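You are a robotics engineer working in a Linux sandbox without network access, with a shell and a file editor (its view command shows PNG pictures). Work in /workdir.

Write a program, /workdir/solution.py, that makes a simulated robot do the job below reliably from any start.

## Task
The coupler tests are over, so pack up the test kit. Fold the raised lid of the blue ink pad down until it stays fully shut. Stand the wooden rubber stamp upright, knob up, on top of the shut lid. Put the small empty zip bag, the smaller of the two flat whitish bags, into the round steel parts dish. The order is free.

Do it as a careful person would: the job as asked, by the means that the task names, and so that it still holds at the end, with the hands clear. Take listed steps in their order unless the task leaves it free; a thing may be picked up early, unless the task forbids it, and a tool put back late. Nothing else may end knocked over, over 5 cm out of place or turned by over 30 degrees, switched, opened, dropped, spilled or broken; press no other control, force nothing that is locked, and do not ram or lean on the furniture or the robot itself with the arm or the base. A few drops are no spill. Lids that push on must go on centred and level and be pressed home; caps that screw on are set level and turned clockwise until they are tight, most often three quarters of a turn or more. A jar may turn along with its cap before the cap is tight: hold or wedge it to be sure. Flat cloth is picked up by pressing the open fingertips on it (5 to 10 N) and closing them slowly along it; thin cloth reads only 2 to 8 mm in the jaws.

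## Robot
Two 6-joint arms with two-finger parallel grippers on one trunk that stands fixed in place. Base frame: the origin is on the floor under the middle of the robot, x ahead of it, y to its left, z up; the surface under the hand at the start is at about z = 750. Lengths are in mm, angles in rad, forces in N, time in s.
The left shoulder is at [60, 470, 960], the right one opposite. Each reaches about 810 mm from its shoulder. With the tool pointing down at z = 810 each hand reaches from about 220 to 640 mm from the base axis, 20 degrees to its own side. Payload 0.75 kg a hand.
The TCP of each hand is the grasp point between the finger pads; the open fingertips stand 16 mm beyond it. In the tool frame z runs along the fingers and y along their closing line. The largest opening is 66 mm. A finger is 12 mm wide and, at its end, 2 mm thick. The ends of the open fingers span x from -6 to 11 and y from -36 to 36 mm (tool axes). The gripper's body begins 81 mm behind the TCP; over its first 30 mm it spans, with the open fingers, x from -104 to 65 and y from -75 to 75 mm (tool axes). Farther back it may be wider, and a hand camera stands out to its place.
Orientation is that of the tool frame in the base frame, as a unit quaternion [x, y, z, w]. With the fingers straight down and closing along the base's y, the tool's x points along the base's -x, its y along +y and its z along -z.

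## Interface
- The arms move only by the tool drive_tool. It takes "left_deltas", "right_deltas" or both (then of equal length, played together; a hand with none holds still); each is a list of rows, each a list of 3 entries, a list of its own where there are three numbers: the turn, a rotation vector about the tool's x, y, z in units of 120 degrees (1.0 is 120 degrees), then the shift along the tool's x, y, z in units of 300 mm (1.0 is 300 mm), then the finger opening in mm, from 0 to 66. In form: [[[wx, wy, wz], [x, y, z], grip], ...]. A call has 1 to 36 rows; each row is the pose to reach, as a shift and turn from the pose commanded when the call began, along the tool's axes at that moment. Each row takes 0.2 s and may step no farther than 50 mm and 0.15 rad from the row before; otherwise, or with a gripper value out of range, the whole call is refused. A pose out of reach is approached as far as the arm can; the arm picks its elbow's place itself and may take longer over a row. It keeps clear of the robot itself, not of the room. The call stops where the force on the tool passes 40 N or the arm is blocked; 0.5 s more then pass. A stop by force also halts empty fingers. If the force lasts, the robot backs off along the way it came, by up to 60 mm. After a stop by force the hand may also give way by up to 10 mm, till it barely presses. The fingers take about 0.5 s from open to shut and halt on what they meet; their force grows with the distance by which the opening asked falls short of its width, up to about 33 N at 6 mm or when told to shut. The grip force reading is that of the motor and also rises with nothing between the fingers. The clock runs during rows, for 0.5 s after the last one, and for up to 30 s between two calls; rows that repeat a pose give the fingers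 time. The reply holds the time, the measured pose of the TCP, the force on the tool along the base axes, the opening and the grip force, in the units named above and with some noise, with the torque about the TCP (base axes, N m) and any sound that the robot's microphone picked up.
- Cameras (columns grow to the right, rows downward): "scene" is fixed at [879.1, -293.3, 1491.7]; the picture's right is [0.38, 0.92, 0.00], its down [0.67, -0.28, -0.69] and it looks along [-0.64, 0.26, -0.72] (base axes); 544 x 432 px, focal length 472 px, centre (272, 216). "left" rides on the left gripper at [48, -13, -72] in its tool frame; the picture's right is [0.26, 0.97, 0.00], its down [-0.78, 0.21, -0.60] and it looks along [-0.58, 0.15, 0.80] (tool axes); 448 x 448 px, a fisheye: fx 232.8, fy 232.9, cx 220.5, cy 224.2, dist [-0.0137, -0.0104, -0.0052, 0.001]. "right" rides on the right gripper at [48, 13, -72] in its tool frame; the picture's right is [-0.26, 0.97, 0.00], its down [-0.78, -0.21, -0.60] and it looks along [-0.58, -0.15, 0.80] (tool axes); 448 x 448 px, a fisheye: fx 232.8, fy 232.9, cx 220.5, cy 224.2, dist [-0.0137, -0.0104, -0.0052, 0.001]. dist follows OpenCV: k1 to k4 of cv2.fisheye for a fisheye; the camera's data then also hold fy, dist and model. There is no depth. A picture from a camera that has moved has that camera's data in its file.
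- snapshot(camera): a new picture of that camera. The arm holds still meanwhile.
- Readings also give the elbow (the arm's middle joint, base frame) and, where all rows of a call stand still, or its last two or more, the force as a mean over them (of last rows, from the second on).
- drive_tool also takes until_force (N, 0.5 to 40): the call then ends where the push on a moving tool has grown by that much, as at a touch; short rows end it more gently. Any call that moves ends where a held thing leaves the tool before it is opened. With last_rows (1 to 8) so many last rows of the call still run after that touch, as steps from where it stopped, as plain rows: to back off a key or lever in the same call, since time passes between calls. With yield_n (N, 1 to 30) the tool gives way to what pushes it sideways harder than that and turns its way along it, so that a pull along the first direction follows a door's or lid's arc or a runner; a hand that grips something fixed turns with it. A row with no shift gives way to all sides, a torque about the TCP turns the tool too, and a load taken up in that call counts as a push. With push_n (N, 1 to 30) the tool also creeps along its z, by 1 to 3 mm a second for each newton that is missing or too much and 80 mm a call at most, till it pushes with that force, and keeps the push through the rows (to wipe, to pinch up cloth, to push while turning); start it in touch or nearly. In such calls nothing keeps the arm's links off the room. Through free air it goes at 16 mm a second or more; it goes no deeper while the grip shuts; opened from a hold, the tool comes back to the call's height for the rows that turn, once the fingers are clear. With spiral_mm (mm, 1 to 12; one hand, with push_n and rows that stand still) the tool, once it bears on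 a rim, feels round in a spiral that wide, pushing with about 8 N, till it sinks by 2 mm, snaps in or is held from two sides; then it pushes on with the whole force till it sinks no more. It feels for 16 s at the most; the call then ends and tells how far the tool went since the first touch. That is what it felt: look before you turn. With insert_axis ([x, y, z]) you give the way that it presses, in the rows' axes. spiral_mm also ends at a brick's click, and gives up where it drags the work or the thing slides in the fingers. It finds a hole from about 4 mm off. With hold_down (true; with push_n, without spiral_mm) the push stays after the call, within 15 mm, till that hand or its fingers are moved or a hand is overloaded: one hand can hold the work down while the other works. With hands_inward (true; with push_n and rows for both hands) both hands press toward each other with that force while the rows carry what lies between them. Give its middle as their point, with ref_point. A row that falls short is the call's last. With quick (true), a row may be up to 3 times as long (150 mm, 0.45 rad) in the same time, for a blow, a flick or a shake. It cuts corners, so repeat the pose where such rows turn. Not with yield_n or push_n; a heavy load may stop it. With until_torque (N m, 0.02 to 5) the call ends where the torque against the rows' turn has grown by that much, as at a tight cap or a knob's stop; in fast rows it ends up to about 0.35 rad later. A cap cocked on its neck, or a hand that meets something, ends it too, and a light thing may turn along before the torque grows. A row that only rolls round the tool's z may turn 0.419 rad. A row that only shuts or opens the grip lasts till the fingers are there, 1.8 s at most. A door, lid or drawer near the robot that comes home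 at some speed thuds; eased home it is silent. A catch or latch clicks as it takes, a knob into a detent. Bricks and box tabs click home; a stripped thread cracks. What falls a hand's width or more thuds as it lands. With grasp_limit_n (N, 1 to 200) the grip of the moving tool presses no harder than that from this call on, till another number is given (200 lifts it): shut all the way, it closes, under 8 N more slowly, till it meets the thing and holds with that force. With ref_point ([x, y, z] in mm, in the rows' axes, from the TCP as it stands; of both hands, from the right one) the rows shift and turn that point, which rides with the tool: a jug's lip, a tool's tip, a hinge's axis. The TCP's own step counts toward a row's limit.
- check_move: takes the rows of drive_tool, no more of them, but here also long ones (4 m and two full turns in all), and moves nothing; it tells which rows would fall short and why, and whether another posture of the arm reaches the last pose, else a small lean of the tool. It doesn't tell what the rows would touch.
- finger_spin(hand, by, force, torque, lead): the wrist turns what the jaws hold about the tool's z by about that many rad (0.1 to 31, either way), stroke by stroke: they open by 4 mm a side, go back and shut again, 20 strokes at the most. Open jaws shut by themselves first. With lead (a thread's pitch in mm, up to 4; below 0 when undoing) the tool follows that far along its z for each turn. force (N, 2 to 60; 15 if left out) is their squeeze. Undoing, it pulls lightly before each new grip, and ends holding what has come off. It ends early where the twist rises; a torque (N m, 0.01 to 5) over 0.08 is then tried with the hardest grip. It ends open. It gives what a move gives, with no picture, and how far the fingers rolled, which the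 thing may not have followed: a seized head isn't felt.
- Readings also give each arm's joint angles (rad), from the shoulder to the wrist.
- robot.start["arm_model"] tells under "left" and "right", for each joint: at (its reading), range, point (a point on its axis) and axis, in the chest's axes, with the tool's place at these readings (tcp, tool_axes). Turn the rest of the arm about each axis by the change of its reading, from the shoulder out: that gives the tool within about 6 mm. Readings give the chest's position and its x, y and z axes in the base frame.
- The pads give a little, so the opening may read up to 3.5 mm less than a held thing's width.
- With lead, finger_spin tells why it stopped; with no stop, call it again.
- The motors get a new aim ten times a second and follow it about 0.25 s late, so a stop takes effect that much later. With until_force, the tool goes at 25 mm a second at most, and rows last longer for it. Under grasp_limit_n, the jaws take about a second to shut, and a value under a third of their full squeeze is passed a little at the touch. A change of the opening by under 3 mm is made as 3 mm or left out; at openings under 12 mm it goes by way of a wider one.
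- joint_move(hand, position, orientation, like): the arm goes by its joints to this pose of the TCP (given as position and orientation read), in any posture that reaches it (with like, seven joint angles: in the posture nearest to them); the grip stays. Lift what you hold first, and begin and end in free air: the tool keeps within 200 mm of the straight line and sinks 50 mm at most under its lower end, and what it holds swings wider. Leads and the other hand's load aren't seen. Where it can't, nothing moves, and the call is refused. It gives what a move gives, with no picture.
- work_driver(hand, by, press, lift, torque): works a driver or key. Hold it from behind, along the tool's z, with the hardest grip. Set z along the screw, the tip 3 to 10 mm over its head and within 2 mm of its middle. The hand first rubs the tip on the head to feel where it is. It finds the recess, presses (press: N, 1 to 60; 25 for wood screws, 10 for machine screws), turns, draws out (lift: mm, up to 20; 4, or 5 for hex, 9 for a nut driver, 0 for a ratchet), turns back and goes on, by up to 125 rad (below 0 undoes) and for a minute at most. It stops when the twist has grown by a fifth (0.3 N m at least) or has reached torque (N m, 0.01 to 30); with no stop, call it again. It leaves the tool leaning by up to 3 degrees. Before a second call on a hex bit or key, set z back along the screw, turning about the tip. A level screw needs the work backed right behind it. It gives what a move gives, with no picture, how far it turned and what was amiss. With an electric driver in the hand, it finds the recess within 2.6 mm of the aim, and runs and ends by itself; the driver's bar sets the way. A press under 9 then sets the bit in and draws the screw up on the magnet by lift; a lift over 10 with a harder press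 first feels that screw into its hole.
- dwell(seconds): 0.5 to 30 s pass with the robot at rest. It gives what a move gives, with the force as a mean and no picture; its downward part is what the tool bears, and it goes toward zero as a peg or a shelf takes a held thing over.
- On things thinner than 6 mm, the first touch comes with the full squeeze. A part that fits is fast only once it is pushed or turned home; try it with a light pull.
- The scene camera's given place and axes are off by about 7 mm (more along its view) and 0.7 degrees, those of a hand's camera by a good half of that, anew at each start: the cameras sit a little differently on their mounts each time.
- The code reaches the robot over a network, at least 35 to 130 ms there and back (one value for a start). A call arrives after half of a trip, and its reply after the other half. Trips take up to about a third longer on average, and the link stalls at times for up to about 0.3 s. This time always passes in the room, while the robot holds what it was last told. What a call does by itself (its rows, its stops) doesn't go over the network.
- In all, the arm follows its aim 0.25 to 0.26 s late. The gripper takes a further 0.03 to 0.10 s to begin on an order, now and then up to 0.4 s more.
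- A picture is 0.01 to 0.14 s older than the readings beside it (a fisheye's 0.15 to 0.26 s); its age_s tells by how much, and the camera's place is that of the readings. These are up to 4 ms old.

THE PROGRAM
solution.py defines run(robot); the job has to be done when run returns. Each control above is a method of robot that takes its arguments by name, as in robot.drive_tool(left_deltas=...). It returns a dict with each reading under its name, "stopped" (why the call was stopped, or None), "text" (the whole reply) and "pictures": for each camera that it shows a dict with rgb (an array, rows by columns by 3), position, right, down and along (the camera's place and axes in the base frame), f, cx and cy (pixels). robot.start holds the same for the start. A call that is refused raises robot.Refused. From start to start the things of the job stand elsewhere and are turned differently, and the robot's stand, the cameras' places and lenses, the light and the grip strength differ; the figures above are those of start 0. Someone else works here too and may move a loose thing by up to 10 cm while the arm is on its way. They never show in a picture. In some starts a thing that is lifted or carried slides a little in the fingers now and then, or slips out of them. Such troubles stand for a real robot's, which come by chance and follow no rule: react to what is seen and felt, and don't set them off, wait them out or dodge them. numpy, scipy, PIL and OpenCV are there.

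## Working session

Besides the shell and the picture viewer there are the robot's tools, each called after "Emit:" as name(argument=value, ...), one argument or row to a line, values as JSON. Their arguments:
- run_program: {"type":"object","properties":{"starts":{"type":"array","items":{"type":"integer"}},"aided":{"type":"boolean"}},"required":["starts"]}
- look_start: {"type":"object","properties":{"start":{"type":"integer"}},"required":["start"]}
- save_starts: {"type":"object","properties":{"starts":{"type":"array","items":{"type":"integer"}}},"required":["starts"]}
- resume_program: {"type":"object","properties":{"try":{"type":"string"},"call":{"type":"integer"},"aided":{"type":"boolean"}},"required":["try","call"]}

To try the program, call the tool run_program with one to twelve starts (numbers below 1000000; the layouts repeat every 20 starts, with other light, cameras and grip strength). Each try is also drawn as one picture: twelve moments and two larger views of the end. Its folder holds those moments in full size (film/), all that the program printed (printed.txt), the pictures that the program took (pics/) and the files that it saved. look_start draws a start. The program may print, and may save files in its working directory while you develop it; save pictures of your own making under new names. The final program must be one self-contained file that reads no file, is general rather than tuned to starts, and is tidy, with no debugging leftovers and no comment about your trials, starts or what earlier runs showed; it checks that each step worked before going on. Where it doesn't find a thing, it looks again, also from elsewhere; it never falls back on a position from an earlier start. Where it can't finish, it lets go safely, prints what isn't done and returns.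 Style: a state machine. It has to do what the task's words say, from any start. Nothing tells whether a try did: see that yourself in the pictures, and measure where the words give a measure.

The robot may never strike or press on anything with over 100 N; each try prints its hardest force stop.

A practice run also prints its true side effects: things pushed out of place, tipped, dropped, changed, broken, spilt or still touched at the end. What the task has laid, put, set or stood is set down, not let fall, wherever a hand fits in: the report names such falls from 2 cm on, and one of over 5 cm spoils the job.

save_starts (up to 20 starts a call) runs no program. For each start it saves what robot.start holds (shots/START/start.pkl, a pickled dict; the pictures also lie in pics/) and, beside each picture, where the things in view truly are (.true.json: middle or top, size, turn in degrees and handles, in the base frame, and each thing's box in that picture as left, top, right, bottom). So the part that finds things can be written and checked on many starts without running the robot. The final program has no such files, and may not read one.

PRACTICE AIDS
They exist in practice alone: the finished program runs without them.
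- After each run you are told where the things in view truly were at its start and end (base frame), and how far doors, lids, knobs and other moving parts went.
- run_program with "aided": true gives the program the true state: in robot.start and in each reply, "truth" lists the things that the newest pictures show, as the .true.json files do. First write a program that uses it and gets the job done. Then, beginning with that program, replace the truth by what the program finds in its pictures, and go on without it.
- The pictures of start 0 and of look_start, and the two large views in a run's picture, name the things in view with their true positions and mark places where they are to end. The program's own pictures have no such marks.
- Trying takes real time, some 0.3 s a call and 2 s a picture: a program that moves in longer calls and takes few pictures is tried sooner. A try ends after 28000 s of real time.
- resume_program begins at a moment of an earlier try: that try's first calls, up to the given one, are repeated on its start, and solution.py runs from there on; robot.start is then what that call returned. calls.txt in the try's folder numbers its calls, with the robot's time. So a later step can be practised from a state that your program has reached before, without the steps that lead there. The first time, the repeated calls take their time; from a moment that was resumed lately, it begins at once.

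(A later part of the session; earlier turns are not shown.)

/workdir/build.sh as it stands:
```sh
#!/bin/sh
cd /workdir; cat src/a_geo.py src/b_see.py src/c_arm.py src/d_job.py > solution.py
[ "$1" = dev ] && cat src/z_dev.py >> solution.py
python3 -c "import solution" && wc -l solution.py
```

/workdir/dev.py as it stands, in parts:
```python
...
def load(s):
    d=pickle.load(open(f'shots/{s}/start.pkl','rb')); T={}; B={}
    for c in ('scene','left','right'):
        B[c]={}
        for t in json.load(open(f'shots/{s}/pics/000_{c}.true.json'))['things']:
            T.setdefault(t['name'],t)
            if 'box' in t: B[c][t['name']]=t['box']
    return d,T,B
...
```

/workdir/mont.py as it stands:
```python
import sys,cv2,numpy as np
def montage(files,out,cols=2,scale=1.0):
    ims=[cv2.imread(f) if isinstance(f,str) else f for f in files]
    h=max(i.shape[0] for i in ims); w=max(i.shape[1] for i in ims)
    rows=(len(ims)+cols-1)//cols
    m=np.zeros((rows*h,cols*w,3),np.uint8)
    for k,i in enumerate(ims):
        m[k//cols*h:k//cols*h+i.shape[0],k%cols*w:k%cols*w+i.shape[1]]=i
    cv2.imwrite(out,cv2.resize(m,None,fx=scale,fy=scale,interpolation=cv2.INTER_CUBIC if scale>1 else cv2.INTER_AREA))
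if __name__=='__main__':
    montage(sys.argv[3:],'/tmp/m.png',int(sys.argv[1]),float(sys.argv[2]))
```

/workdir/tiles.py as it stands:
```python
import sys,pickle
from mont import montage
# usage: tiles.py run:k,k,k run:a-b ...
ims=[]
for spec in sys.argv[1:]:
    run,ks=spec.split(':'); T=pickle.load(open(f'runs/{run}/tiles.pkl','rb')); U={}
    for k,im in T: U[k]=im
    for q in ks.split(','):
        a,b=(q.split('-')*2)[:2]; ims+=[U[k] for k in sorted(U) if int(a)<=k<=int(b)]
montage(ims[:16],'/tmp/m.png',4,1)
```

```bash
cd /workdir && ./build.sh dev && ls runs | tail -30 && cat runs/014_start28/printed.txt | tail -30 && head -40 runs/014_start28/out.txt && ls runs/014_start28 runs/014_start28/film && cat tr.py
```

```text
1369 solution.py
010_start0
010_start15
011_start1
011_start13
011_start5
011_start9
012_start10
012_start12
012_start3
012_start4
012_start5
012_start6
012_start7
012_start8
013_start10
013_start14
013_start4
014_start16
014_start17
014_start18
014_start19
014_start21
014_start22
014_start23
014_start24
014_start25
014_start27
014_start28
014_start29
015_start29
reach_lid: the ink pad is not in sight
reach_lid: the ink pad has moved
reach_bag: the zip bag is not in sight
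Done.
0 == survey right
0  > ink pad search 0.88 [288.9 159.1 750. ] [ 42.3   0.    0.  112. ] err [ -1.3   0.5 -12.2]
0  > ink pad search 0.96 [297.8 187.6 750. ] [ 41.9   0.    0.  111.4] err [-0.1  2.5  0.2]
0  > ink pad search 0.98 [295.4 179.2 750. ] [ 43.6   0.    0.  112.8] err [ 1.2 -4.5  1.2]
0  > rubber stamp search 0.82 [ 313.1 -127.8  814. ] [116.   0.   0.   0.] err [-0.4 -0.4  3.6]
0  > rubber stamp search 0.67 [ 309.6 -109.7  814. ] [113.6   0.    0.    0. ] err [-1.5  2.7 -2.1]
0  > rubber stamp search 0.57 [ 205.3 -410.6  814. ] [77.  0.  0.  0.] err [-0.4 -0.1 -0.9]
0  > steel dish search 0.89 [ 321.9 -404.5  791. ] [0. 0. 0. 0.] err [-0.2 -1.4  3.1]
0  > steel dish search none
0  > steel dish search 0.92 [ 310.9 -399.1  791. ] [0. 0. 0. 0.] err [ 1.8 -4.3  8.2]
0  > zip bag search 0.7 [ 618. -153.  753.] [12.  0.  0.  0.] err [0. 0. 0.]
0 == choose right
0 == search right
0 == reach_lid right
1     r 16 [ 279.7 -469.7  999.8] gap 65.9 F [11.8  0.6  5.5]
1        miss [-0.3  0.3 -0.2] [-1.  -0.6  0.1] sides [-1 -1  1  0 -1 -1] extra [0 0 0 0 0 0]
2     l 32 [271.7 206.5 919.3] gap 65.9 F [  8.7 -12.   -1.2]
2        miss [1.1 1.2 0.3] [ 0.  0. -0.] sides [-1 -1  1 -1 -1 -1] extra [0 0 0 0 0 0]
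3  > ink pad refind 0.81 [303.2 173.7 750. ] [ 39.9   0.    0.  116.9] err [-4.1  1.2  4.9]
4     l 7 [235.5 254.1 850.4] gap 0.0 F [ 1.4 -0.8  6.4]
4        miss [-0.6  0.   1.8] [-0.3  0.4  0.1] sides [ 1  1  1 -1 -1  1] extra [0 0 0 0 0 0]
5  > ink pad refind 0.87 [293.6 177.4 750. ] [ 39.1   0.    0.  108.4] err [ 2.3  1.8 -4.5]
6     l 8 [234.1 250.4 812.5] gap 0.0 F [ 1.1 -1.8  6.8]
6        miss [ 0.8 -1.3  2.4] [-0.4  0.5  0.2] sides [ 1  1  1 -1 -1  1] extra [0 0 0 0 0 0]
7  > ink pad search none
7  > ink pad refind none
7 !! the ink pad is not in sight
7 == recover left
8     l 10 [232.9 250.9 912.1] gap 0.0 F [ 0.9 -1.1 -9.7]
8        miss [-1.2  0.5 -2.6] [ 0.3 -0.6 -0.1] sides [ 1 -1 -1  1  1 -1] extra [ 1  9 -1 -4  2  8]
8 == choose left
8 == search left
8 == reach_lid left
9     l 8 [270.8 206.3 919.5] gap 65.9 F [-8.1  9.4 -2. ]
9        miss [-0.1  0.9  0.8] [-0.   0.2 -0.2] sides [-1  1 -1 -1  1 -1] extra [0 0 0 0 0 0]
10  > ink pad search 0.97 [308.7  94.1 750. ] [ 22.1   0.    0.  111.3] err [0.8 0.5 0.5]
10  > ink pad refind 0.97 [308.7  94.1 750. ] [ 22.1   0.    0.  111.3] err [0.8 0.5 0.5]
10 !! the ink pad has moved
10 == recover left
10 == choose left
runs/014_start28:
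calls.txt
film
film.png
log.pkl
out.txt
pics
printed.txt
solution.py
tiles.pkl

runs/014_start28/film:
00_0s.png
01_25s.png
02_41s.png
03_62s.png
04_80s.png
05_92s.png
06_115s.png
07_130s.png
08_153s.png
09_184s.png
10_207s.png
11_233s.png
import sys,pickle,numpy as np
L=pickle.load(open(f'runs/{sys.argv[1]}/log.pkl','rb')); a,b=int(sys.argv[2]),int(sys.argv[3]); last=None; T={}
for k,(n,kw,r) in enumerate(L):
    if isinstance(r,str): continue
    for t in r.get('truth',[]): T[t['name']]=t
    g=lambda n,*ks:[(list(map(int,T[n][q])) if isinstance(T[n].get(q),list) else T[n].get(q)) for q in ks] if n in T else None
    row=('pad',g('ink pad','centre','yaw','tilt'),g('ink pad lid','now'),'st',g('rubber stamp','centre','yaw','tilt'),'bag',g('zip bag','centre','lies_open'),'dish',g('steel parts dish','centre'))
    if row!=last and a<=k<=b: print(k,*row)
    last=row
```

```bash
cd /workdir && python3 tr.py 014_start28 0 140 | head -30; sed -n 40,60p runs/014_start28/out.txt; python3 tr.py 014_start27 0 30; python3 tr.py 012_start10 0 30; python3 tiles.py 014_start28:3,5,7,10,12
```

```text
0 pad [[295, 181, 757], 42.0, 0] [110.5] st [[309, -108, 788], -66.0, 0] bag [[613, -152, 754], 1.0] dish [[299, -399, 771]]
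6 pad [[311, 92, 757], 24.0, 0] [113.7] st [[309, -108, 788], -66.0, 0] bag [[613, -152, 754], 1.0] dish [[299, -399, 771]]
19 pad [[311, 91, 757], 24.0, 0] [111.7] st [[309, -108, 788], -66.0, 0] bag [[613, -152, 754], 1.0] dish [[299, -399, 771]]
20 pad [[311, 91, 757], 24.0, 0] [109.9] st [[309, -108, 788], -66.0, 0] bag [[613, -152, 754], 1.0] dish [[299, -399, 771]]
21 pad [[311, 90, 757], 23.0, 0] [104.4] st [[309, -108, 788], -66.0, 0] bag [[613, -152, 754], 1.0] dish [[299, -399, 771]]
22 pad [[311, 90, 757], 23.0, 0] [101.9] st [[309, -108, 788], -66.0, 0] bag [[613, -152, 754], 1.0] dish [[299, -399, 771]]
24 pad [[312, 90, 757], 23.0, 0] [95.1] st [[309, -108, 788], -66.0, 0] bag [[613, -152, 754], 1.0] dish [[299, -399, 771]]
25 pad [[312, 90, 757], 23.0, 0] [92.9] st [[309, -108, 788], -66.0, 0] bag [[613, -152, 754], 1.0] dish [[299, -399, 771]]
26 pad [[312, 90, 757], 23.0, 0] [84.7] st [[309, -108, 788], -66.0, 0] bag [[613, -152, 754], 1.0] dish [[299, -399, 771]]
27 pad [[312, 90, 757], 23.0, 0] [80.9] st [[309, -108, 788], -66.0, 0] bag [[613, -152, 754], 1.0] dish [[299, -399, 771]]
29 pad [[312, 90, 757], 23.0, 0] [74.6] st [[309, -108, 788], -66.0, 0] bag [[613, -152, 754], 1.0] dish [[299, -399, 771]]
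30 pad [[312, 90, 757], 23.0, 0] [69.8] st [[309, -108, 788], -66.0, 0] bag [[613, -152, 754], 1.0] dish [[299, -399, 771]]
31 pad [[312, 90, 757], 23.0, 0] [61.4] st [[309, -108, 788], -66.0, 0] bag [[613, -152, 754], 1.0] dish [[299, -399, 771]]
32 pad [[312, 90, 757], 23.0, 0] [56.2] st [[309, -108, 788], -66.0, 0] bag [[613, -152, 754], 1.0] dish [[299, -399, 771]]
34 pad [[312, 90, 757], 23.0, 0] [50.5] st [[309, -108, 788], -66.0, 0] bag [[613, -152, 754], 1.0] dish [[299, -399, 771]]
35 pad [[312, 90, 757], 23.0, 0] [43.2] st [[309, -108, 788], -66.0, 0] bag [[613, -152, 754], 1.0] dish [[299, -399, 771]]
36 pad [[312, 90, 757], 23.0, 0] [39.0] st [[309, -108, 788], -66.0, 0] bag [[613, -152, 754], 1.0] dish [[299, -399, 771]]
37 pad [[312, 90, 757], 23.0, 0] [32.1] st [[309, -108, 788], -66.0, 0] bag [[613, -152, 754], 1.0] dish [[299, -399, 771]]
39 pad [[312, 90, 757], 23.0, 0] [26.0] st [[309, -108, 788], -66.0, 0] bag [[613, -152, 754], 1.0] dish [[299, -399, 771]]
40 pad [[312, 90, 757], 23.0, 0] [21.9] st [[309, -108, 788], -66.0, 0] bag [[613, -152, 754], 1.0] dish [[299, -399, 771]]
41 pad [[312, 90, 757], 23.0, 0] [14.0] st [[309, -108, 788], -66.0, 0] bag [[613, -152, 754], 1.0] dish [[299, -399, 771]]
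42 pad [[312, 90, 757], 23.0, 0] [12.0] st [[309, -108, 788], -66.0, 0] bag [[613, -152, 754], 1.0] dish [[299, -399, 771]]
43 pad [[312, 90, 757], 23.0, 0] [9.7] st [[309, -108, 788], -66.0, 0] bag [[613, -152, 754], 1.0] dish [[299, -399, 771]]
44 pad [[312, 90, 757], 23.0, 0] [4.6] st [[309, -108, 788], -66.0, 0] bag [[613, -152, 754], 1.0] dish [[299, -399, 771]]
45 pad [[312, 90, 757], 23.0, 0] [2.0] st [[309, -108, 788], -66.0, 0] bag [[613, -152, 754], 1.0] dish [[299, -399, 771]]
46 pad [[312, 90, 757], 23.0, 0] [0.2] st [[309, -108, 788], -66.0, 0] bag [[613, -152, 754], 1.0] dish [[299, -399, 771]]
47 pad [[312, 89, 757], 23.0, 0] [-0.0] st [[309, -108, 788], -66.0, 0] bag [[613, -152, 754], 1.0] dish [[299, -399, 771]]
48 pad [[313, 88, 757], 23.0, 0] [-0.0] st [[309, -108, 788], -66.0, 0] bag [[613, -152, 754], 1.0] dish [[299, -399, 771]]
50 pad [[313, 87, 757], 23.0, 0] [-0.0] st [[309, -108, 788], -66.0, 0] bag [[613, -152, 754], 1.0] dish [[299, -399, 771]]
61 pad [[313, 87, 757], 23.0, 0] [-0.0] st [[309, -108, 788], -66.0, 1] bag [[613, -152, 754], 1.0] dish [[299, -399, 771]]
10 == choose left
10 == search left
10 == reach_lid left
11     l 36 [288.8 144.1 919.4] gap 65.9 F [-7.2 13.  -1.4]
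12     l 12 [294.3 127.6 918.4] gap 65.9 F [-6.7 11.5 -0.9]
12        miss [-0.8  0.1  0.2] [-0.  -0.2  0.1] sides [ 1  1 -1  1  1  1] extra [0 0 0 0 0 0]
13  > ink pad refind 0.94 [312.2  93.7 750. ] [ 22.1   0.    0.  112.3] err [ 1.3 -0.5 -0. ]
14     l 6 [274.  184.8 856. ] gap 0.0 F [  7.7 -11.8  -4.9]
14        miss [-1.2  0.   0.1] [-0.   0.1  0.1] sides [-1 -1  1  1 -1 -1] extra [0 0 0 0 0 0]
15  > ink pad refind 0.95 [307.   89.3 750. ] [ 21.2   0.    0.  111.5] err [-1.   0.   0.8]
16     l 10 [269.9 182.  804.5] gap 0.0 F [-1.4  3.8  4.1]
16        miss [-1.8  1.9 -1.1] [-0.1 -0.3 -0.1] sides [ 1  1  1 -1 -1  1] extra [0 0 0 0 0 0]
17  > ink pad refind 0.93 [306.9  86.2 750. ] [ 20.9   0.    0.  112.7] err [-0.5 -0.8 -0.6]
17 == fold_lid left
18     l 7 [275.6 169.3 809.5] gap 0.0 F [-6.9 10.9  2.4]
18        miss [ 1.1 -1.7  2.1] [0.3 0.8 0.1] sides [ 1  1 -1  1  1 -1] extra [-2  1 -7  2  1 -5]
19     l 4 [275.8 166.2 809.8] gap 0.0 F [-6.8 11.4  2.6]
19        miss [-0.2 -0.8 -0.1] [-0.3 -0.4 -0.2] sides [ 1  1 -1  1  1  1] extra [ -1   8 -10   1  11  -2]
20     l 5 [276.2 163.6 812.5] gap 0.0 F [ 1.5 -2.6 -8.2]
20        miss [-1.4  0.7 -0.3] [-0.2 -0.1  0.1] sides [ 1 -1 -1  1  1  1] extra [-2  2  0 -2 -1 -4]
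21     l 5 [280.9 157.5 817.6] gap 0.0 F [-6.8 11.3  2.3]
0 pad [[336, 136, 757], -146.0, 0] [110.5] st [[267, -60, 788], -166.0, 0] bag [[613, -102, 754], 1.0] dish [[322, -231, 771]]
6 pad [[342, 210, 757], -164.0, 0] [113.0] st [[267, -60, 788], -166.0, 0] bag [[613, -102, 754], 1.0] dish [[322, -231, 771]]
18 pad [[341, 211, 757], -164.0, 0] [111.0] st [[267, -60, 788], -166.0, 0] bag [[613, -102, 754], 1.0] dish [[322, -231, 771]]
19 pad [[341, 211, 757], -164.0, 0] [107.2] st [[267, -60, 788], -166.0, 0] bag [[613, -102, 754], 1.0] dish [[322, -231, 771]]
20 pad [[341, 211, 757], -164.0, 0] [103.4] st [[267, -60, 788], -166.0, 0] bag [[613, -102, 754], 1.0] dish [[322, -231, 771]]
21 pad [[341, 211, 757], -164.0, 0] [99.9] st [[267, -60, 788], -166.0, 0] bag [[613, -102, 754], 1.0] dish [[322, -231, 771]]
23 pad [[341, 211, 757], -164.0, 0] [95.0] st [[267, -60, 788], -166.0, 0] bag [[613, -102, 754], 1.0] dish [[322, -231, 771]]
24 pad [[341, 211, 757], -164.0, 0] [91.9] st [[267, -60, 788], -166.0, 0] bag [[613, -102, 754], 1.0] dish [[322, -231, 771]]
25 pad [[341, 211, 757], -164.0, 0] [86.1] st [[267, -60, 788], -166.0, 0] bag [[613, -102, 754], 1.0] dish [[322, -231, 771]]
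26 pad [[341, 211, 757], -164.0, 0] [81.5] st [[267, -60, 788], -166.0, 0] bag [[613, -102, 754], 1.0] dish [[322, -231, 771]]
28 pad [[341, 211, 757], -164.0, 0] [74.7] st [[267, -60, 788], -166.0, 0] bag [[613, -102, 754], 1.0] dish [[322, -231, 771]]
29 pad [[341, 211, 757], -164.0, 0] [67.6] st [[267, -60, 788], -166.0, 0] bag [[613, -102, 754], 1.0] dish [[322, -231, 771]]
30 pad [[341, 211, 757], -164.0, 0] [60.9] st [[267, -60, 788], -166.0, 0] bag [[613, -102, 754], 1.0] dish [[322, -231, 771]]
0 pad [[350, 109, 757], -141.0, 0] [110.5] st [[403, -176, 788], 167.0, 0] bag [[613, -202, 754], 1.0] dish [[299, -397, 771]]
6 pad [[334, 185, 757], -157.0, 0] [113.6] st [[403, -176, 788], 167.0, 0] bag [[613, -202, 754], 1.0] dish [[299, -397, 771]]
20 pad [[334, 185, 757], -157.0, 0] [112.3] st [[403, -176, 788], 167.0, 0] bag [[613, -202, 754], 1.0] dish [[299, -397, 771]]
22 pad [[334, 185, 757], -157.0, 0] [111.0] st [[403, -176, 788], 167.0, 0] bag [[613, -202, 754], 1.0] dish [[299, -397, 771]]
23 pad [[334, 185, 757], -158.0, 0] [104.3] st [[403, -176, 788], 167.0, 0] bag [[613, -202, 754], 1.0] dish [[299, -397, 771]]
24 pad [[334, 185, 757], -158.0, 0] [101.0] st [[403, -176, 788], 167.0, 0] bag [[613, -202, 754], 1.0] dish [[299, -397, 771]]
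26 pad [[334, 185, 757], -158.0, 0] [98.7] st [[403, -176, 788], 167.0, 0] bag [[613, -202, 754], 1.0] dish [[299, -397, 771]]
27 pad [[334, 185, 757], -158.0, 0] [93.4] st [[403, -176, 788], 167.0, 0] bag [[613, -202, 754], 1.0] dish [[299, -397, 771]]
28 pad [[334, 185, 757], -158.0, 0] [87.5] st [[403, -176, 788], 167.0, 0] bag [[613, -202, 754], 1.0] dish [[299, -397, 771]]
29 pad [[334, 185, 757], -158.0, 0] [83.0] st [[403, -176, 788], 167.0, 0] bag [[613, -202, 754], 1.0] dish [[299, -397, 771]]
```

View /tmp/m.png

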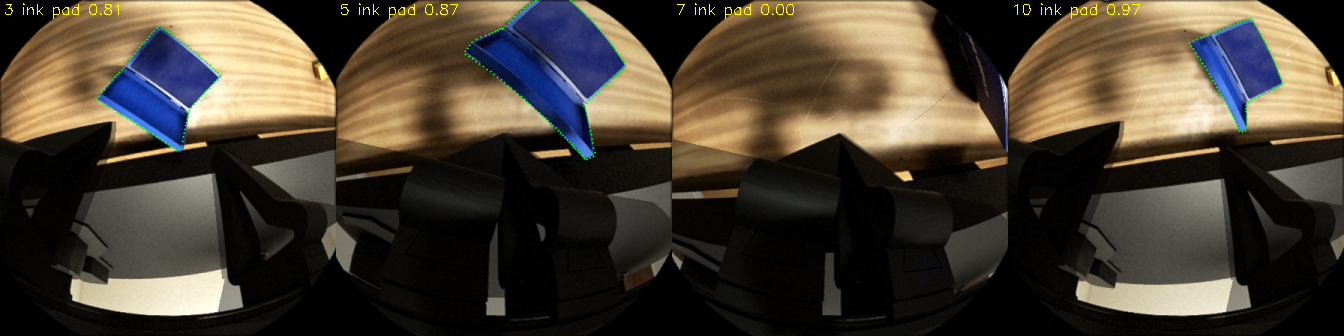

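```bash
cd /workdir && grep -h -c "reach" runs/01[234]_*/out.txt | tr '\n' ' '; echo; grep -l "out of reach" runs/01[234]_*/out.txt; grep -h "out of reach" runs/014_start29/out.txt | head -3; head -c 2500 runs/015_start29/printed.txt; python3 - <<'E'
import pickle,glob,numpy as np
from scipy.spatial.transform import Rotation as R
np.set_printoptions(suppress=True,precision=1,linewidth=170)
L=pickle.load(open('runs/014_start28/log.pkl','rb'))
print(L[6][2]['text']); print([k for k in L[6][2]])
print(L[0][2]['arm_model']['right'])
for t in L[0][2]['truth']: print(t)
E
```

```text
11 3 3 4 3 3 3 3 3 3 3 3 3 3 3 3 3 3 3 3 5 6 1 
{'stopped': None, 'text': 'every row is in reach', 'every row is in reach': '', 'truth': [{'name': 'ink pad lid', 'centre': [257.0, -166.0, 790.0], 'handles': [[258.0, -176.0, 823.0]], 'moves': 'turns', 'axis': [0.99, 0.17, 0.0], 'pivot': [253.0, -147.0, 759.0], 'now': 110.5, 'shut_open': [0.0, 178.0]}, {'name': 'rubber stamp', 'centre': [334.0, -5.0, 788.0], 'size': [60.0, 28.0, 76.0], 'yaw': -75.0, 'tilt': 0, 'foot_top_z': [750.0, 826.0]}, {'name': 'ink pad', 'centre': [247.0, -112.0, 757.0], 'size': [110.0, 70.0, 14.0], 'yaw': -170.0, 'tilt': 0, 'foot_top_z': [750.0, 764.0]}, {'name': 'zip bag', 'centre': [613.0, -202.0, 754.0], 'corners': [[639.0, -224.0, 754.0], [632.0, -172.0, 753.0], [586.0, -179.0, 753.0], [594.0, -231.0, 754.0]], 'top_z': 754.0, 'own_corners': [[586.0, -179.0, 753.0], [594.0, -231.0, 754.0], [639.0, -224.0, 754.0], [632.0, -172.0, 753.0]], 'lies_open': 1.0}, {'name': 'dish', 'top': [271.0, -295.0, 764.0], 'size': [94.0, 94.0], 'yaw': -87.0}, {'name': 'sprue offcut', 'centre': [283.0, -284.0, 765.0], 'size': [18.0, 7.0, 2.0], 'yaw': -67.0, 'tilt': 0, 'foot_top_z': [764.0, 766.0]}, {'name': 'steel parts dish', 'centre': [271.0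, -295.0, 771.0], 'size': [150.0, 146.0, 42.0], 'yaw': -87.0, 'tilt': 0, 'foot_top_z': [750.0, 792.0]}, {'name': 'sprue offcut', 'centre': [259.0, -304.0, 765.0], 'size': [24.0, 7.0, 2.0], 'yaw': -52.0, 'tilt': 0, 'foot_top_z': [764.0, 766.0]}, {'name': 'black height gauge', 'centre': [529.0, -138.0, 763.0], 'size': [44.0, 20.0, 20.0], 'yaw': -154.0, 'tilt': 0, 'foot_top_z': [753.0, 773.0]}, {'name': 'scratched height gauge', 'centre': [545.0, -81.0, 759.0], 'size': [37.0, 22.0, 13.0], 'yaw': 180.0, 'tilt': 0, 'foot_top_z': [753.0, 766.0]}, {'name': 'studded height gauge', 'centre': [566.0, -116.0, 759.0], 'size': [48.0, 16.0, 12.0], 'yaw': -82.0, 'tilt': 0, 'foot_top_z': [753.0, 765.0]}, {'name': 'plastic coupler', 'centre': [570.0, -45.0, 757.0], 'size': [17.0, 6.0, 4.0], 'yaw': -100.0, 'tilt': 21, 'foot_top_z': [752.0, 762.0]}, {'name': 'grey height gauge', 'centre': [586.0, -74.0, 760.0], 'size': [38.0, 21.0, 13.0], 'yaw': -53.0, 'tilt': 6, 'foot_top_z': [753.0, 768.0]}, {'name': 'coupler box', 'centre': [583.0, -46.0, 754.0], 'size': [7.0, 11.0, 3.0], 'yaw': -132.0, 'tilt': 0, 'foot_top_z': [753.0, 756.0]}, {'name': 'brown height gauge', 'centre': [620.0, -70.0, 761.0], 'size': [37.0, 22.0, 13.0], 'yaw': 0.0, 'tilt': 7, 'foot_top_z': [753.0, 769.0]}, {'name': 'tweezers leg', 'centre': [505.0, 139.0, 757.0]time_s: 26.9
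left_position: [234.1, 250.4, 812.5]
left_orientation: [0.974, -0.224, 0.025, -0.017]
left_ft_force: [1.6, -2.1, 7.3]
left_mean force: [1.12, -1.79, 6.84]
left_moment: [0.27, 0.24, 0.05]
left_finger_gap: 0.0
left_gripper_force: 25.6
left_joint angles: [0.942, 0.122, 0.0, 2.37, -0.101, 0.637, -2.571]
left_elbow: [116.1, 393.0, 1251.1]
right_position: [278.2, -469.9, 998.6]
right_orientation: [0.002, 1.0, 0.01, 0.004]
right_ft_force: [4.7, 0.7, 1.0]
right_mean force: [5.13, 0.23, 0.34]
right_moment: [0.01, 0.13, -0.05]
right_finger_gap: 65.9
right_gripper_force: 0.1
right_joint angles: [-0.017, -0.454, 0.0, 2.217, 0.019, 1.37, -0.017]
right_elbow: [-18.0, -469.0, 1255.9]
left joints allow a turn about the tool's z of: [0.349, -5.585]
chest position: [0.2, -0.0, 960.1]
chest axes: [[1.0, 0.0, 0.0], [0.0, 1.0, 0.0], [0.0, 0.0, 1.0]]
['stopped', 'text', 'time_s', 'left_position', 'left_orientation', 'left_ft_force', 'left_mean force', 'left_moment', 'left_finger_gap', 'left_gripper_force', 'left_joint angles', 'left_elbow', 'right_position', 'right_orientation', 'right_ft_force', 'right_mean force', 'right_moment', 'right_finger_gap', 'right_gripper_force', 'right_joint angles', 'right_elbow', "left joints allow a turn about the tool's z of", 'chest position', 'chest axes', 'truth', 'pictures']
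{'at': [1.05243, 0.26005, 0.0, 1.224, 0.00035, 1.67168, 1.04964], 'range': [[-3.05433, 3.05433], [-1.81514, 1.22173], [0.0, 0.0], [0.03491, 3.10669], [-3.05433, 3.05433], [-1.8326, 2.19911], [-3.05433, 3.05433]], 'point': [[60.0, -470.0, -48.1], [60.0, -470.0, 0.0], [60.0, -470.0, 0.0], [126.7, -353.0, 274.6], [225.4, -179.9, 291.9], [274.8, -93.4, 300.6], [274.0, -94.7, 195.8]], 'axis': [[0.0, 0.0, 1.0], [-0.8687, 0.4954, 0.0], [0.0, 0.0, 0.0], [-0.8687, 0.4954, 0.0], [0.4935, 0.8654, 0.0866], [-0.8687, 0.4954, 0.0004], [-0.0074, -0.0122, -0.9999]], 'slides': [False, False, False, False, False, False, False], 'tcp': [273.4, -95.8, 100.9], 'tool_axes': [[-1.0, -0.0021, 0.0066], [-0.0021, 0.9999, -0.0122], [-0.0066, -0.0122, -0.9999]]}
{'name': 'ink pad lid', 'centre': [258.0, 222.0, 790.0], 'handles': [[252.0, 229.0, 823.0]], 'moves': 'turns', 'axis': [-0.75, -0.66, 0.0], 'pivot': [271.0, 208.0, 759.0], 'now': 110.5, 'shut_open': [0.0, 178.0]}
{'name': 'rubber stamp', 'centre': [309.0, -108.0, 788.0], 'size': [60.0, 28.0, 76.0], 'yaw': -66.0, 'tilt': 0, 'foot_top_z': [750.0, 826.0]}
{'name': 'ink pad', 'centre': [295.0, 181.0, 757.0], 'size': [110.0, 70.0, 14.0], 'yaw': 42.0, 'tilt': 0, 'foot_top_z': [750.0, 764.0]}
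{'name': 'zip bag', 'centre': [613.0, -152.0, 754.0], 'corners': [[639.0, -174.0, 754.0], [632.0, -123.0, 753.0], [586.0, -129.0, 753.0], [594.0, -181.0, 754.0]], 'top_z': 754.0, 'own_corners': [[586.0, -129.0, 753.0], [594.0, -181.0, 754.0], [639.0, -174.0, 754.0], [632.0, -123.0, 753.0]], 'lies_open': 1.0}
{'name': 'dish', 'top': [299.0, -399.0, 764.0], 'size': [94.0, 94.0], 'yaw': 73.0}
{'name': 'tweezers', 'centre': [503.0, 184.0, 757.0], 'size': [120.0, 6.0, 9.0], 'yaw': -58.0, 'tilt': 0, 'foot_top_z': [753.0, 762.0]}
{'name': 'black height gauge', 'centre': [529.0, -89.0, 763.0], 'size': [44.0, 20.0, 20.0], 'yaw': -154.0, 'tilt': 0, 'foot_top_z': [753.0, 773.0]}
{'name': 'tweezers leg', 'centre': [505.0, 189.0, 757.0], 'moves': 'turns', 'axis': [0.0, 0.0, -1.0], 'pivot': [481.0, 224.0, 757.0], 'now': -0.0, 'shut_open': [0.0, 5.0]}
{'name': 'scratched height gauge', 'centre': [545.0, -31.0, 759.0], 'size': [37.0, 22.0, 13.0], 'yaw': 180.0, 'tilt': 0, 'foot_top_z': [753.0, 766.0]}
{'name': 'studded height gauge', 'centre': [566.0, -66.0, 759.0], 'size': [48.0, 16.0, 12.0], 'yaw': -82.0, 'tilt': 0, 'foot_top_z': [753.0, 765.0]}
{'name': 'sprue offcut', 'centre': [313.0, -395.0, 765.0], 'size': [24.0, 7.0, 2.0], 'yaw': 108.0, 'tilt': 0, 'foot_top_z': [764.0, 766.0]}
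{'name': 'whisker coupler', 'centre': [565.0, -9.0, 760.0], 'size': [17.0, 7.0, 4.0], 'yaw': 95.0, 'tilt': 38, 'foot_top_z': [756.0, 765.0]}
{'name': 'steel parts dish', 'centre': [299.0, -399.0, 771.0], 'size': [150.0, 146.0, 42.0], 'yaw': 73.0, 'tilt': 0, 'foot_top_z': [750.0, 792.0]}
{'name': 'sprue offcut', 'centre': [285.0, -405.0, 765.0], 'size': [18.0, 7.0, 2.0], 'yaw': 93.0, 'tilt': 0, 'foot_top_z': [764.0, 766.0]}
{'name': 'grey height gauge', 'centre': [586.0, -24.0, 760.0], 'size': [38.0, 21.0, 13.0], 'yaw': -53.0, 'tilt': 6, 'foot_top_z': [753.0, 768.0]}
{'name': 'coupler box', 'centre': [583.0, 4.0, 754.0], 'size': [7.0, 11.0, 3.0], 'yaw': -132.0, 'tilt': 0, 'foot_top_z': [753.0, 756.0]}
```

```bash
cd /workdir && cat > t30.py <<'E'
import pickle,glob,sys,numpy as np
from scipy.spatial.transform import Rotation as R
np.set_printoptions(suppress=True,precision=0,linewidth=200)
for d in sorted(sum((glob.glob(f'runs/{p}*') for p in sys.argv[1:]),[])):
    try: L=pickle.load(open(d+'/log.pkl','rb'))
    except Exception: continue
    out={'rubber stamp':[],'zip bag':[]}
    for k,(n,kw,r) in enumerate(L):
        if isinstance(r,str) or 'truth' not in r or n!='drive_tool': continue
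        h=list(kw)[0][:-7]
        for t in r['truth']:
            if t['name'] in out:
                rel=(np.array(t['centre'])-r[h+'_position'])@R.from_quat(r[h+'_orientation']).as_matrix()
                g=r[h+'_finger_gap']
                if np.linalg.norm(rel)<60 and (17<g<27 if t['name'][0]=='r' else g<4): out[t['name']].append(np.r_[rel,t.get('tilt',0)])
    print(d[5:],*[(n[0],len(v),np.ptp(v,axis=0)) for n,v in out.items() if v])
E
python3 t30.py 012 013 014
```

```text
012_start10 ('z', 5, array([2., 7., 4., 0.]))
012_start12 ('r', 18, array([ 4.,  3., 14.,  6.])) ('z', 5, array([1., 6., 1., 0.]))
012_start3 ('r', 12, array([2., 1., 2., 2.])) ('z', 6, array([1., 4., 2., 0.]))
012_start4 ('r', 15, array([2., 1., 2., 2.])) ('z', 5, array([2., 2., 4., 0.]))
012_start5 ('r', 16, array([ 2.,  4., 12.,  5.])) ('z', 5, array([0., 2., 2., 0.]))
012_start6 ('r', 33, array([2., 2., 4., 3.])) ('z', 6, array([2., 6., 3., 0.]))
012_start7 ('r', 12, array([3., 2., 6., 4.])) ('z', 5, array([1., 5., 3., 0.]))
012_start8 ('r', 14, array([ 4.,  3.,  4., 10.])) ('z', 6, array([1., 7., 3., 0.]))
013_start10 ('r', 12, array([6., 5., 8., 3.])) ('z', 5, array([1., 7., 3., 0.]))
013_start14 ('r', 12, array([4., 2., 7., 3.])) ('z', 5, array([2., 1., 1., 0.]))
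013_start4 ('r', 11, array([2., 1., 1., 1.])) ('z', 6, array([2., 3., 4., 0.]))
014_start16 ('r', 11, array([4., 1., 6., 2.])) ('z', 5, array([2., 3., 4., 0.]))
014_start17 ('r', 13, array([2., 1., 1., 4.])) ('z', 5, array([1., 3., 2., 0.]))
014_start18 ('r', 10, array([2., 2., 2., 8.])) ('z', 5, array([3., 6., 5., 0.]))
014_start19 ('r', 15, array([ 8.,  3., 14.,  6.])) ('z', 6, array([3., 8., 5., 0.]))
014_start21 ('r', 12, array([4., 1., 1., 3.])) ('z', 6, array([2., 5., 1., 0.]))
014_start22 ('r', 11, array([3., 4., 8., 3.])) ('z', 6, array([2., 4., 4., 0.]))
014_start23 ('r', 12, array([2., 3., 2., 4.])) ('z', 6, array([1., 4., 2., 0.]))
014_start24 ('r', 11, array([2., 1., 1., 3.])) ('z', 5, array([2., 3., 3., 0.]))
014_start25 ('r', 14, array([2., 1., 1., 3.])) ('z', 5, array([1., 1., 2., 0.]))
014_start27 ('r', 10, array([2., 1., 7., 2.])) ('z', 6, array([1., 6., 4., 0.]))
014_start28 ('r', 13, array([2., 1., 2., 1.])) ('z', 5, array([2., 7., 4., 0.]))
014_start29
```

```bash
cd /workdir && cat > t31.py <<'E'
import pickle,glob,sys,numpy as np
from scipy.spatial.transform import Rotation as R
np.set_printoptions(suppress=True,precision=1,linewidth=200)
for d in sys.argv[1:]:
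    L=pickle.load(open(f'runs/{d}/log.pkl','rb')); print(d)
    for k,(n,kw,r) in enumerate(L):
        if isinstance(r,str) or 'truth' not in r or n!='drive_tool': continue
        h=list(kw)[0][:-7]
        for t in r['truth']:
            if t['name']=='rubber stamp':
                rel=(np.array(t['centre'])-r[h+'_position'])@R.from_quat(r[h+'_orientation']).as_matrix()
                g=r[h+'_finger_gap']
                if np.linalg.norm(rel)<60 and g<37: print(k,rel,t['centre'],t['tilt'],'gap',g,r[h+'_gripper_force'],np.array(r[h+'_position']),r.get(h+'_mean force',[0,0,0])[2])
E
python3 t31.py 014_start19 012_start12 014_start27; grep -n -i "short\|reach" runs/014_start29/out.txt | head -5 | cut -c1-400; grep -o "'text': '[^']*'" runs/015_start29/printed.txt | sort | uniq -c | sort -rn | head -5 | cut -c1-400;  python3 - <<'E'
import pickle
L=pickle.load(open('/workdir/runs/014_start29/log.pkl','rb'))
for k,(n,kw,r) in enumerate(L):
    if not isinstance(r,str) and 'reach' in r['text']: print(k,[l for l in r['text'].split('\n') if 'reach' in l], r['stopped']); break
E
```

```text
014_start19
52 [13.3 -0.2  9.6] [329.0, -206.0, 788.0] 0 gap 35.9 0.1 [ 333.4 -200.5  802.8] 5.07
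53 [14.2  0.7  9.3] [328.0, -205.0, 788.0] 1 gap 22.1 32.6 [ 333.7 -199.5  803. ] 4.69
54 [11.2 -2.2  5.3] [332.0, -206.0, 825.0] 6 gap 20.2 26.3 [ 335.2 -199.1  835. ] -9.99
55 [ 8.8 -1.2  3.4] [422.0, 49.0, 840.0] 6 gap 20.2 25.7 [424.1  54.8 847.2] 0.42
57 [ 9.6 -0.5  4. ] [418.0, 52.0, 816.0] 2 gap 20.2 26.8 [421.3  58.4 823.6] 0.89
58 [ 8.8 -0.6  2.8] [410.0, 55.0, 816.0] 1 gap 20.2 26.7 [413.1  61.2 822.1] -5.5
60 [8.4 0.5 3.4] [414.0, 54.0, 813.0] 2 gap 20.2 26.4 [418.   59.2 819.2] 0.83
61 [8.6 0.  3.5] [415.0, 53.0, 808.0] 2 gap 20.2 26.3 [418.7  58.6 814.4] 2.84
62 [8.2 0.4 3.1] [415.0, 53.0, 808.0] 2 gap 20.2 26.2 [419.   58.2 813.9] 2.65
63 [8.6 0.3 3.3] [415.0, 53.0, 807.0] 2 gap 20.2 26.3 [419.   58.5 813.2] 4.39
64 [8.5 0.9 3.1] [415.0, 54.0, 807.0] 2 gap 20.2 25.8 [419.5  59.1 813. ] 5.99
65 [8.8 0.3 3. ] [416.0, 54.0, 807.0] 2 gap 20.2 26.2 [420.2  59.7 813. ] 6.84
66 [8.7 0.9 3.8] [416.0, 55.0, 806.0] 2 gap 20.2 26.3 [420.4  60.1 812.8] 8.11
67 [ 8.9 -0.3  3.6] [417.0, 55.0, 806.0] 2 gap 20.2 25.8 [420.6  60.9 812.7] 8.29
68 [8.9 0.4 3.3] [417.0, 56.0, 806.0] 2 gap 20.2 25.9 [421.2  61.6 812.4] 9.19
69 [ 5.8  0.2 -4.8] [416.0, 54.0, 806.0] 0 gap 22.1 0.1 [420.2  59.8 803.7] 4.49
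70 [ 5.4  0.7 -5.1] [416.0, 54.0, 806.0] 0 gap 32.1 0.0 [420.5  59.3 803.2] 3.9
012_start12
50 [16.5 -9.  15.2] [399.0, -16.0, 788.0] 0 gap 36.0 0.0 [397.8  -0.7 806.7] 2.84
51 [16.9 -8.1 15. ] [398.0, -16.0, 788.0] 1 gap 21.7 32.1 [397.7  -0.8 806.6] 5.04
52 [15.9 -7.9 15.5] [393.0, -23.0, 808.0] 2 gap 21.7 32.9 [392.8  -8.  826.2] -8.93
53 [16.2 -7.4 14.8] [393.0, -22.0, 818.0] 2 gap 21.7 32.5 [393.5  -6.9 835.6] -8.89
54 [17.1 -9.8 12. ] [281.0, 49.0, 830.0] 6 gap 21.0 30.1 [276.   65.6 845.2] -3.35
56 [15.8 -9.3 10.5] [266.0, 58.0, 824.0] 1 gap 21.0 30.2 [262.1  72.9 838.5] 0
57 [16.4 -9.2 10. ] [266.0, 56.0, 816.0] 0 gap 21.0 30.6 [262.5  71.7 830. ] 0
58 [16.5 -9.2 10.4] [266.0, 56.0, 816.0] 0 gap 21.0 30.5 [262.5  71.7 830.4] 0
60 [16.3 -9.3  9.8] [266.0, 55.0, 806.0] 0 gap 21.0 30.5 [262.3  70.5 820. ] 0
61 [16.6 -9.3  9.5] [266.0, 55.0, 806.0] 0 gap 21.0 30.3 [262.4  70.7 819.9] 2.52
62 [16.8 -9.3  9.4] [266.0, 55.0, 806.0] 0 gap 21.0 30.3 [262.5  70.9 819.9] 3.74
63 [ 16.9 -10.4   9.5] [267.0, 55.0, 806.0] 0 gap 20.9 30.4 [262.5  71.3 820.1] 4.26
64 [ 16.4 -10.1   9.6] [267.0, 56.0, 806.0] 0 gap 20.9 30.5 [262.6  71.7 820.1] 6.38
65 [16.8 -9.8  9.4] [267.0, 56.0, 806.0] 0 gap 20.9 30.3 [263.  72. 820.] 6.16
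66 [17.3 -9.8  9.3] [267.0, 56.0, 806.0] 0 gap 20.9 30.4 [263.2  72.4 820.1] 6.7
67 [17.  -9.5  9.5] [267.0, 57.0, 806.0] 0 gap 20.9 30.2 [263.3  72.9 820.2] 7.39
68 [ 17.2 -10.4   9.3] [268.0, 57.0, 806.0] 0 gap 20.9 30.7 [263.5  73.4 820.2] 8.26
69 [17.3 -9.6  9.2] [268.0, 58.0, 806.0] 0 gap 20.9 30.3 [264.3  74.2 820.2] 9.96
70 [12.9 -9.8  2. ] [269.0, 58.0, 806.0] 0 gap 21.8 0.0 [264.1  72.4 811.8] 4.28
71 [12.  -9.6  0.9] [269.0, 58.0, 806.0] 0 gap 31.9 0.0 [264.1  71.9 810.5] 3.68
014_start27
58 [ 3.7  3.6 22.1] [267.0, -60.0, 788.0] 0 gap 35.8 0.1 [264.8 -62.7 810.4] 4.52
59 [ 3.7  3.8 22. ] [267.0, -60.0, 788.0] 1 gap 22.6 32.8 [264.6 -62.8 810.3] 4.14
60 [ 3.   4.6 21.9] [267.0, -60.0, 816.0] 1 gap 22.6 32.5 [263.7 -62.6 838.2] -9.14
61 [ 2.3  4.7 18.3] [338.0, 205.0, 834.0] 1 gap 22.0 30.3 [336.  201.5 852.6] -3.9
63 [ 3.   3.9 18.1] [341.0, 209.0, 816.0] 2 gap 22.0 30.8 [340.9 205.8 834.5] 2.06
65 [ 2.5  4.5 18.4] [341.0, 212.0, 811.0] 1 gap 22.0 31.0 [339.8 208.5 829.7] 4.65
66 [ 2.1  3.8 18.1] [341.0, 211.0, 810.0] 1 gap 22.0 30.6 [340.  208.3 828.4] 6.01
67 [ 2.1  3.9 17.8] [341.0, 211.0, 808.0] 1 gap 22.0 30.3 [339.9 208.2 826.1] 5.56
68 [ 2.3  4.5 18.5] [342.0, 211.0, 806.0] 1 gap 22.0 31.3 [340.6 207.6 824.8] 7.66
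69 [ 2.4  3.7 18.2] [342.0, 210.0, 806.0] 1 gap 22.0 30.8 [341.1 207.2 824.5] 10.63
70 [ 1.5  4.2 15.1] [342.0, 211.0, 806.0] 0 gap 21.2 30.8 [340.2 208.1 821.4] 6.14
71 [ 0.4  4.2 14. ] [342.0, 211.0, 806.0] 0 gap 32.2 0.1 [339.4 208.8 820.2] 3.81
14:0 == reach_lid right
117:69 !! the right arm was stopped: it fell short
120:70 !! the right arm was stopped: it fell short
123:71 !! the right arm was stopped: it fell short
126:72 !! the right arm was stopped: it fell short
      1 'text': 'every row is in reach'
33 ["right hand out of reach, approached as far as the arm can: row 3 (row 3: the arm would meet the robot's body; short by 4.0 mm and 0.0 rad)"] None
```

```bash
cd /workdir && cp -r src src_v2 && cat ed.py && python3 - <<'E'
import pickle,glob
for d in sorted(glob.glob('/workdir/runs/01[234]_*')):
    L=pickle.load(open(d+'/log.pkl','rb'))
    n=[k for k,(n,kw,r) in enumerate(L) if not isinstance(r,str) and 'out of reach' in r['text']]
    if n: print(d,n[:10])
E
```

```text
def edit(f,*pairs):
    p='/workdir/src/'+f; s=open(p).read()
    for a,b in zip(pairs[::2],pairs[1::2]):
        assert s.count(a)==1,(s.count(a),a)
        s=s.replace(a,b)
    open(p,'w').write(s)
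def between(f,a,b,new):
    p='/workdir/src/'+f; s=open(p).read(); i=s.index(a); j=s.index(b,i) if b else len(s)
    open(p,'w').write(s[:i]+new+s[j:])
/workdir/runs/014_start29 [33, 34, 35, 36, 70, 71, 72, 73, 74, 75]
```

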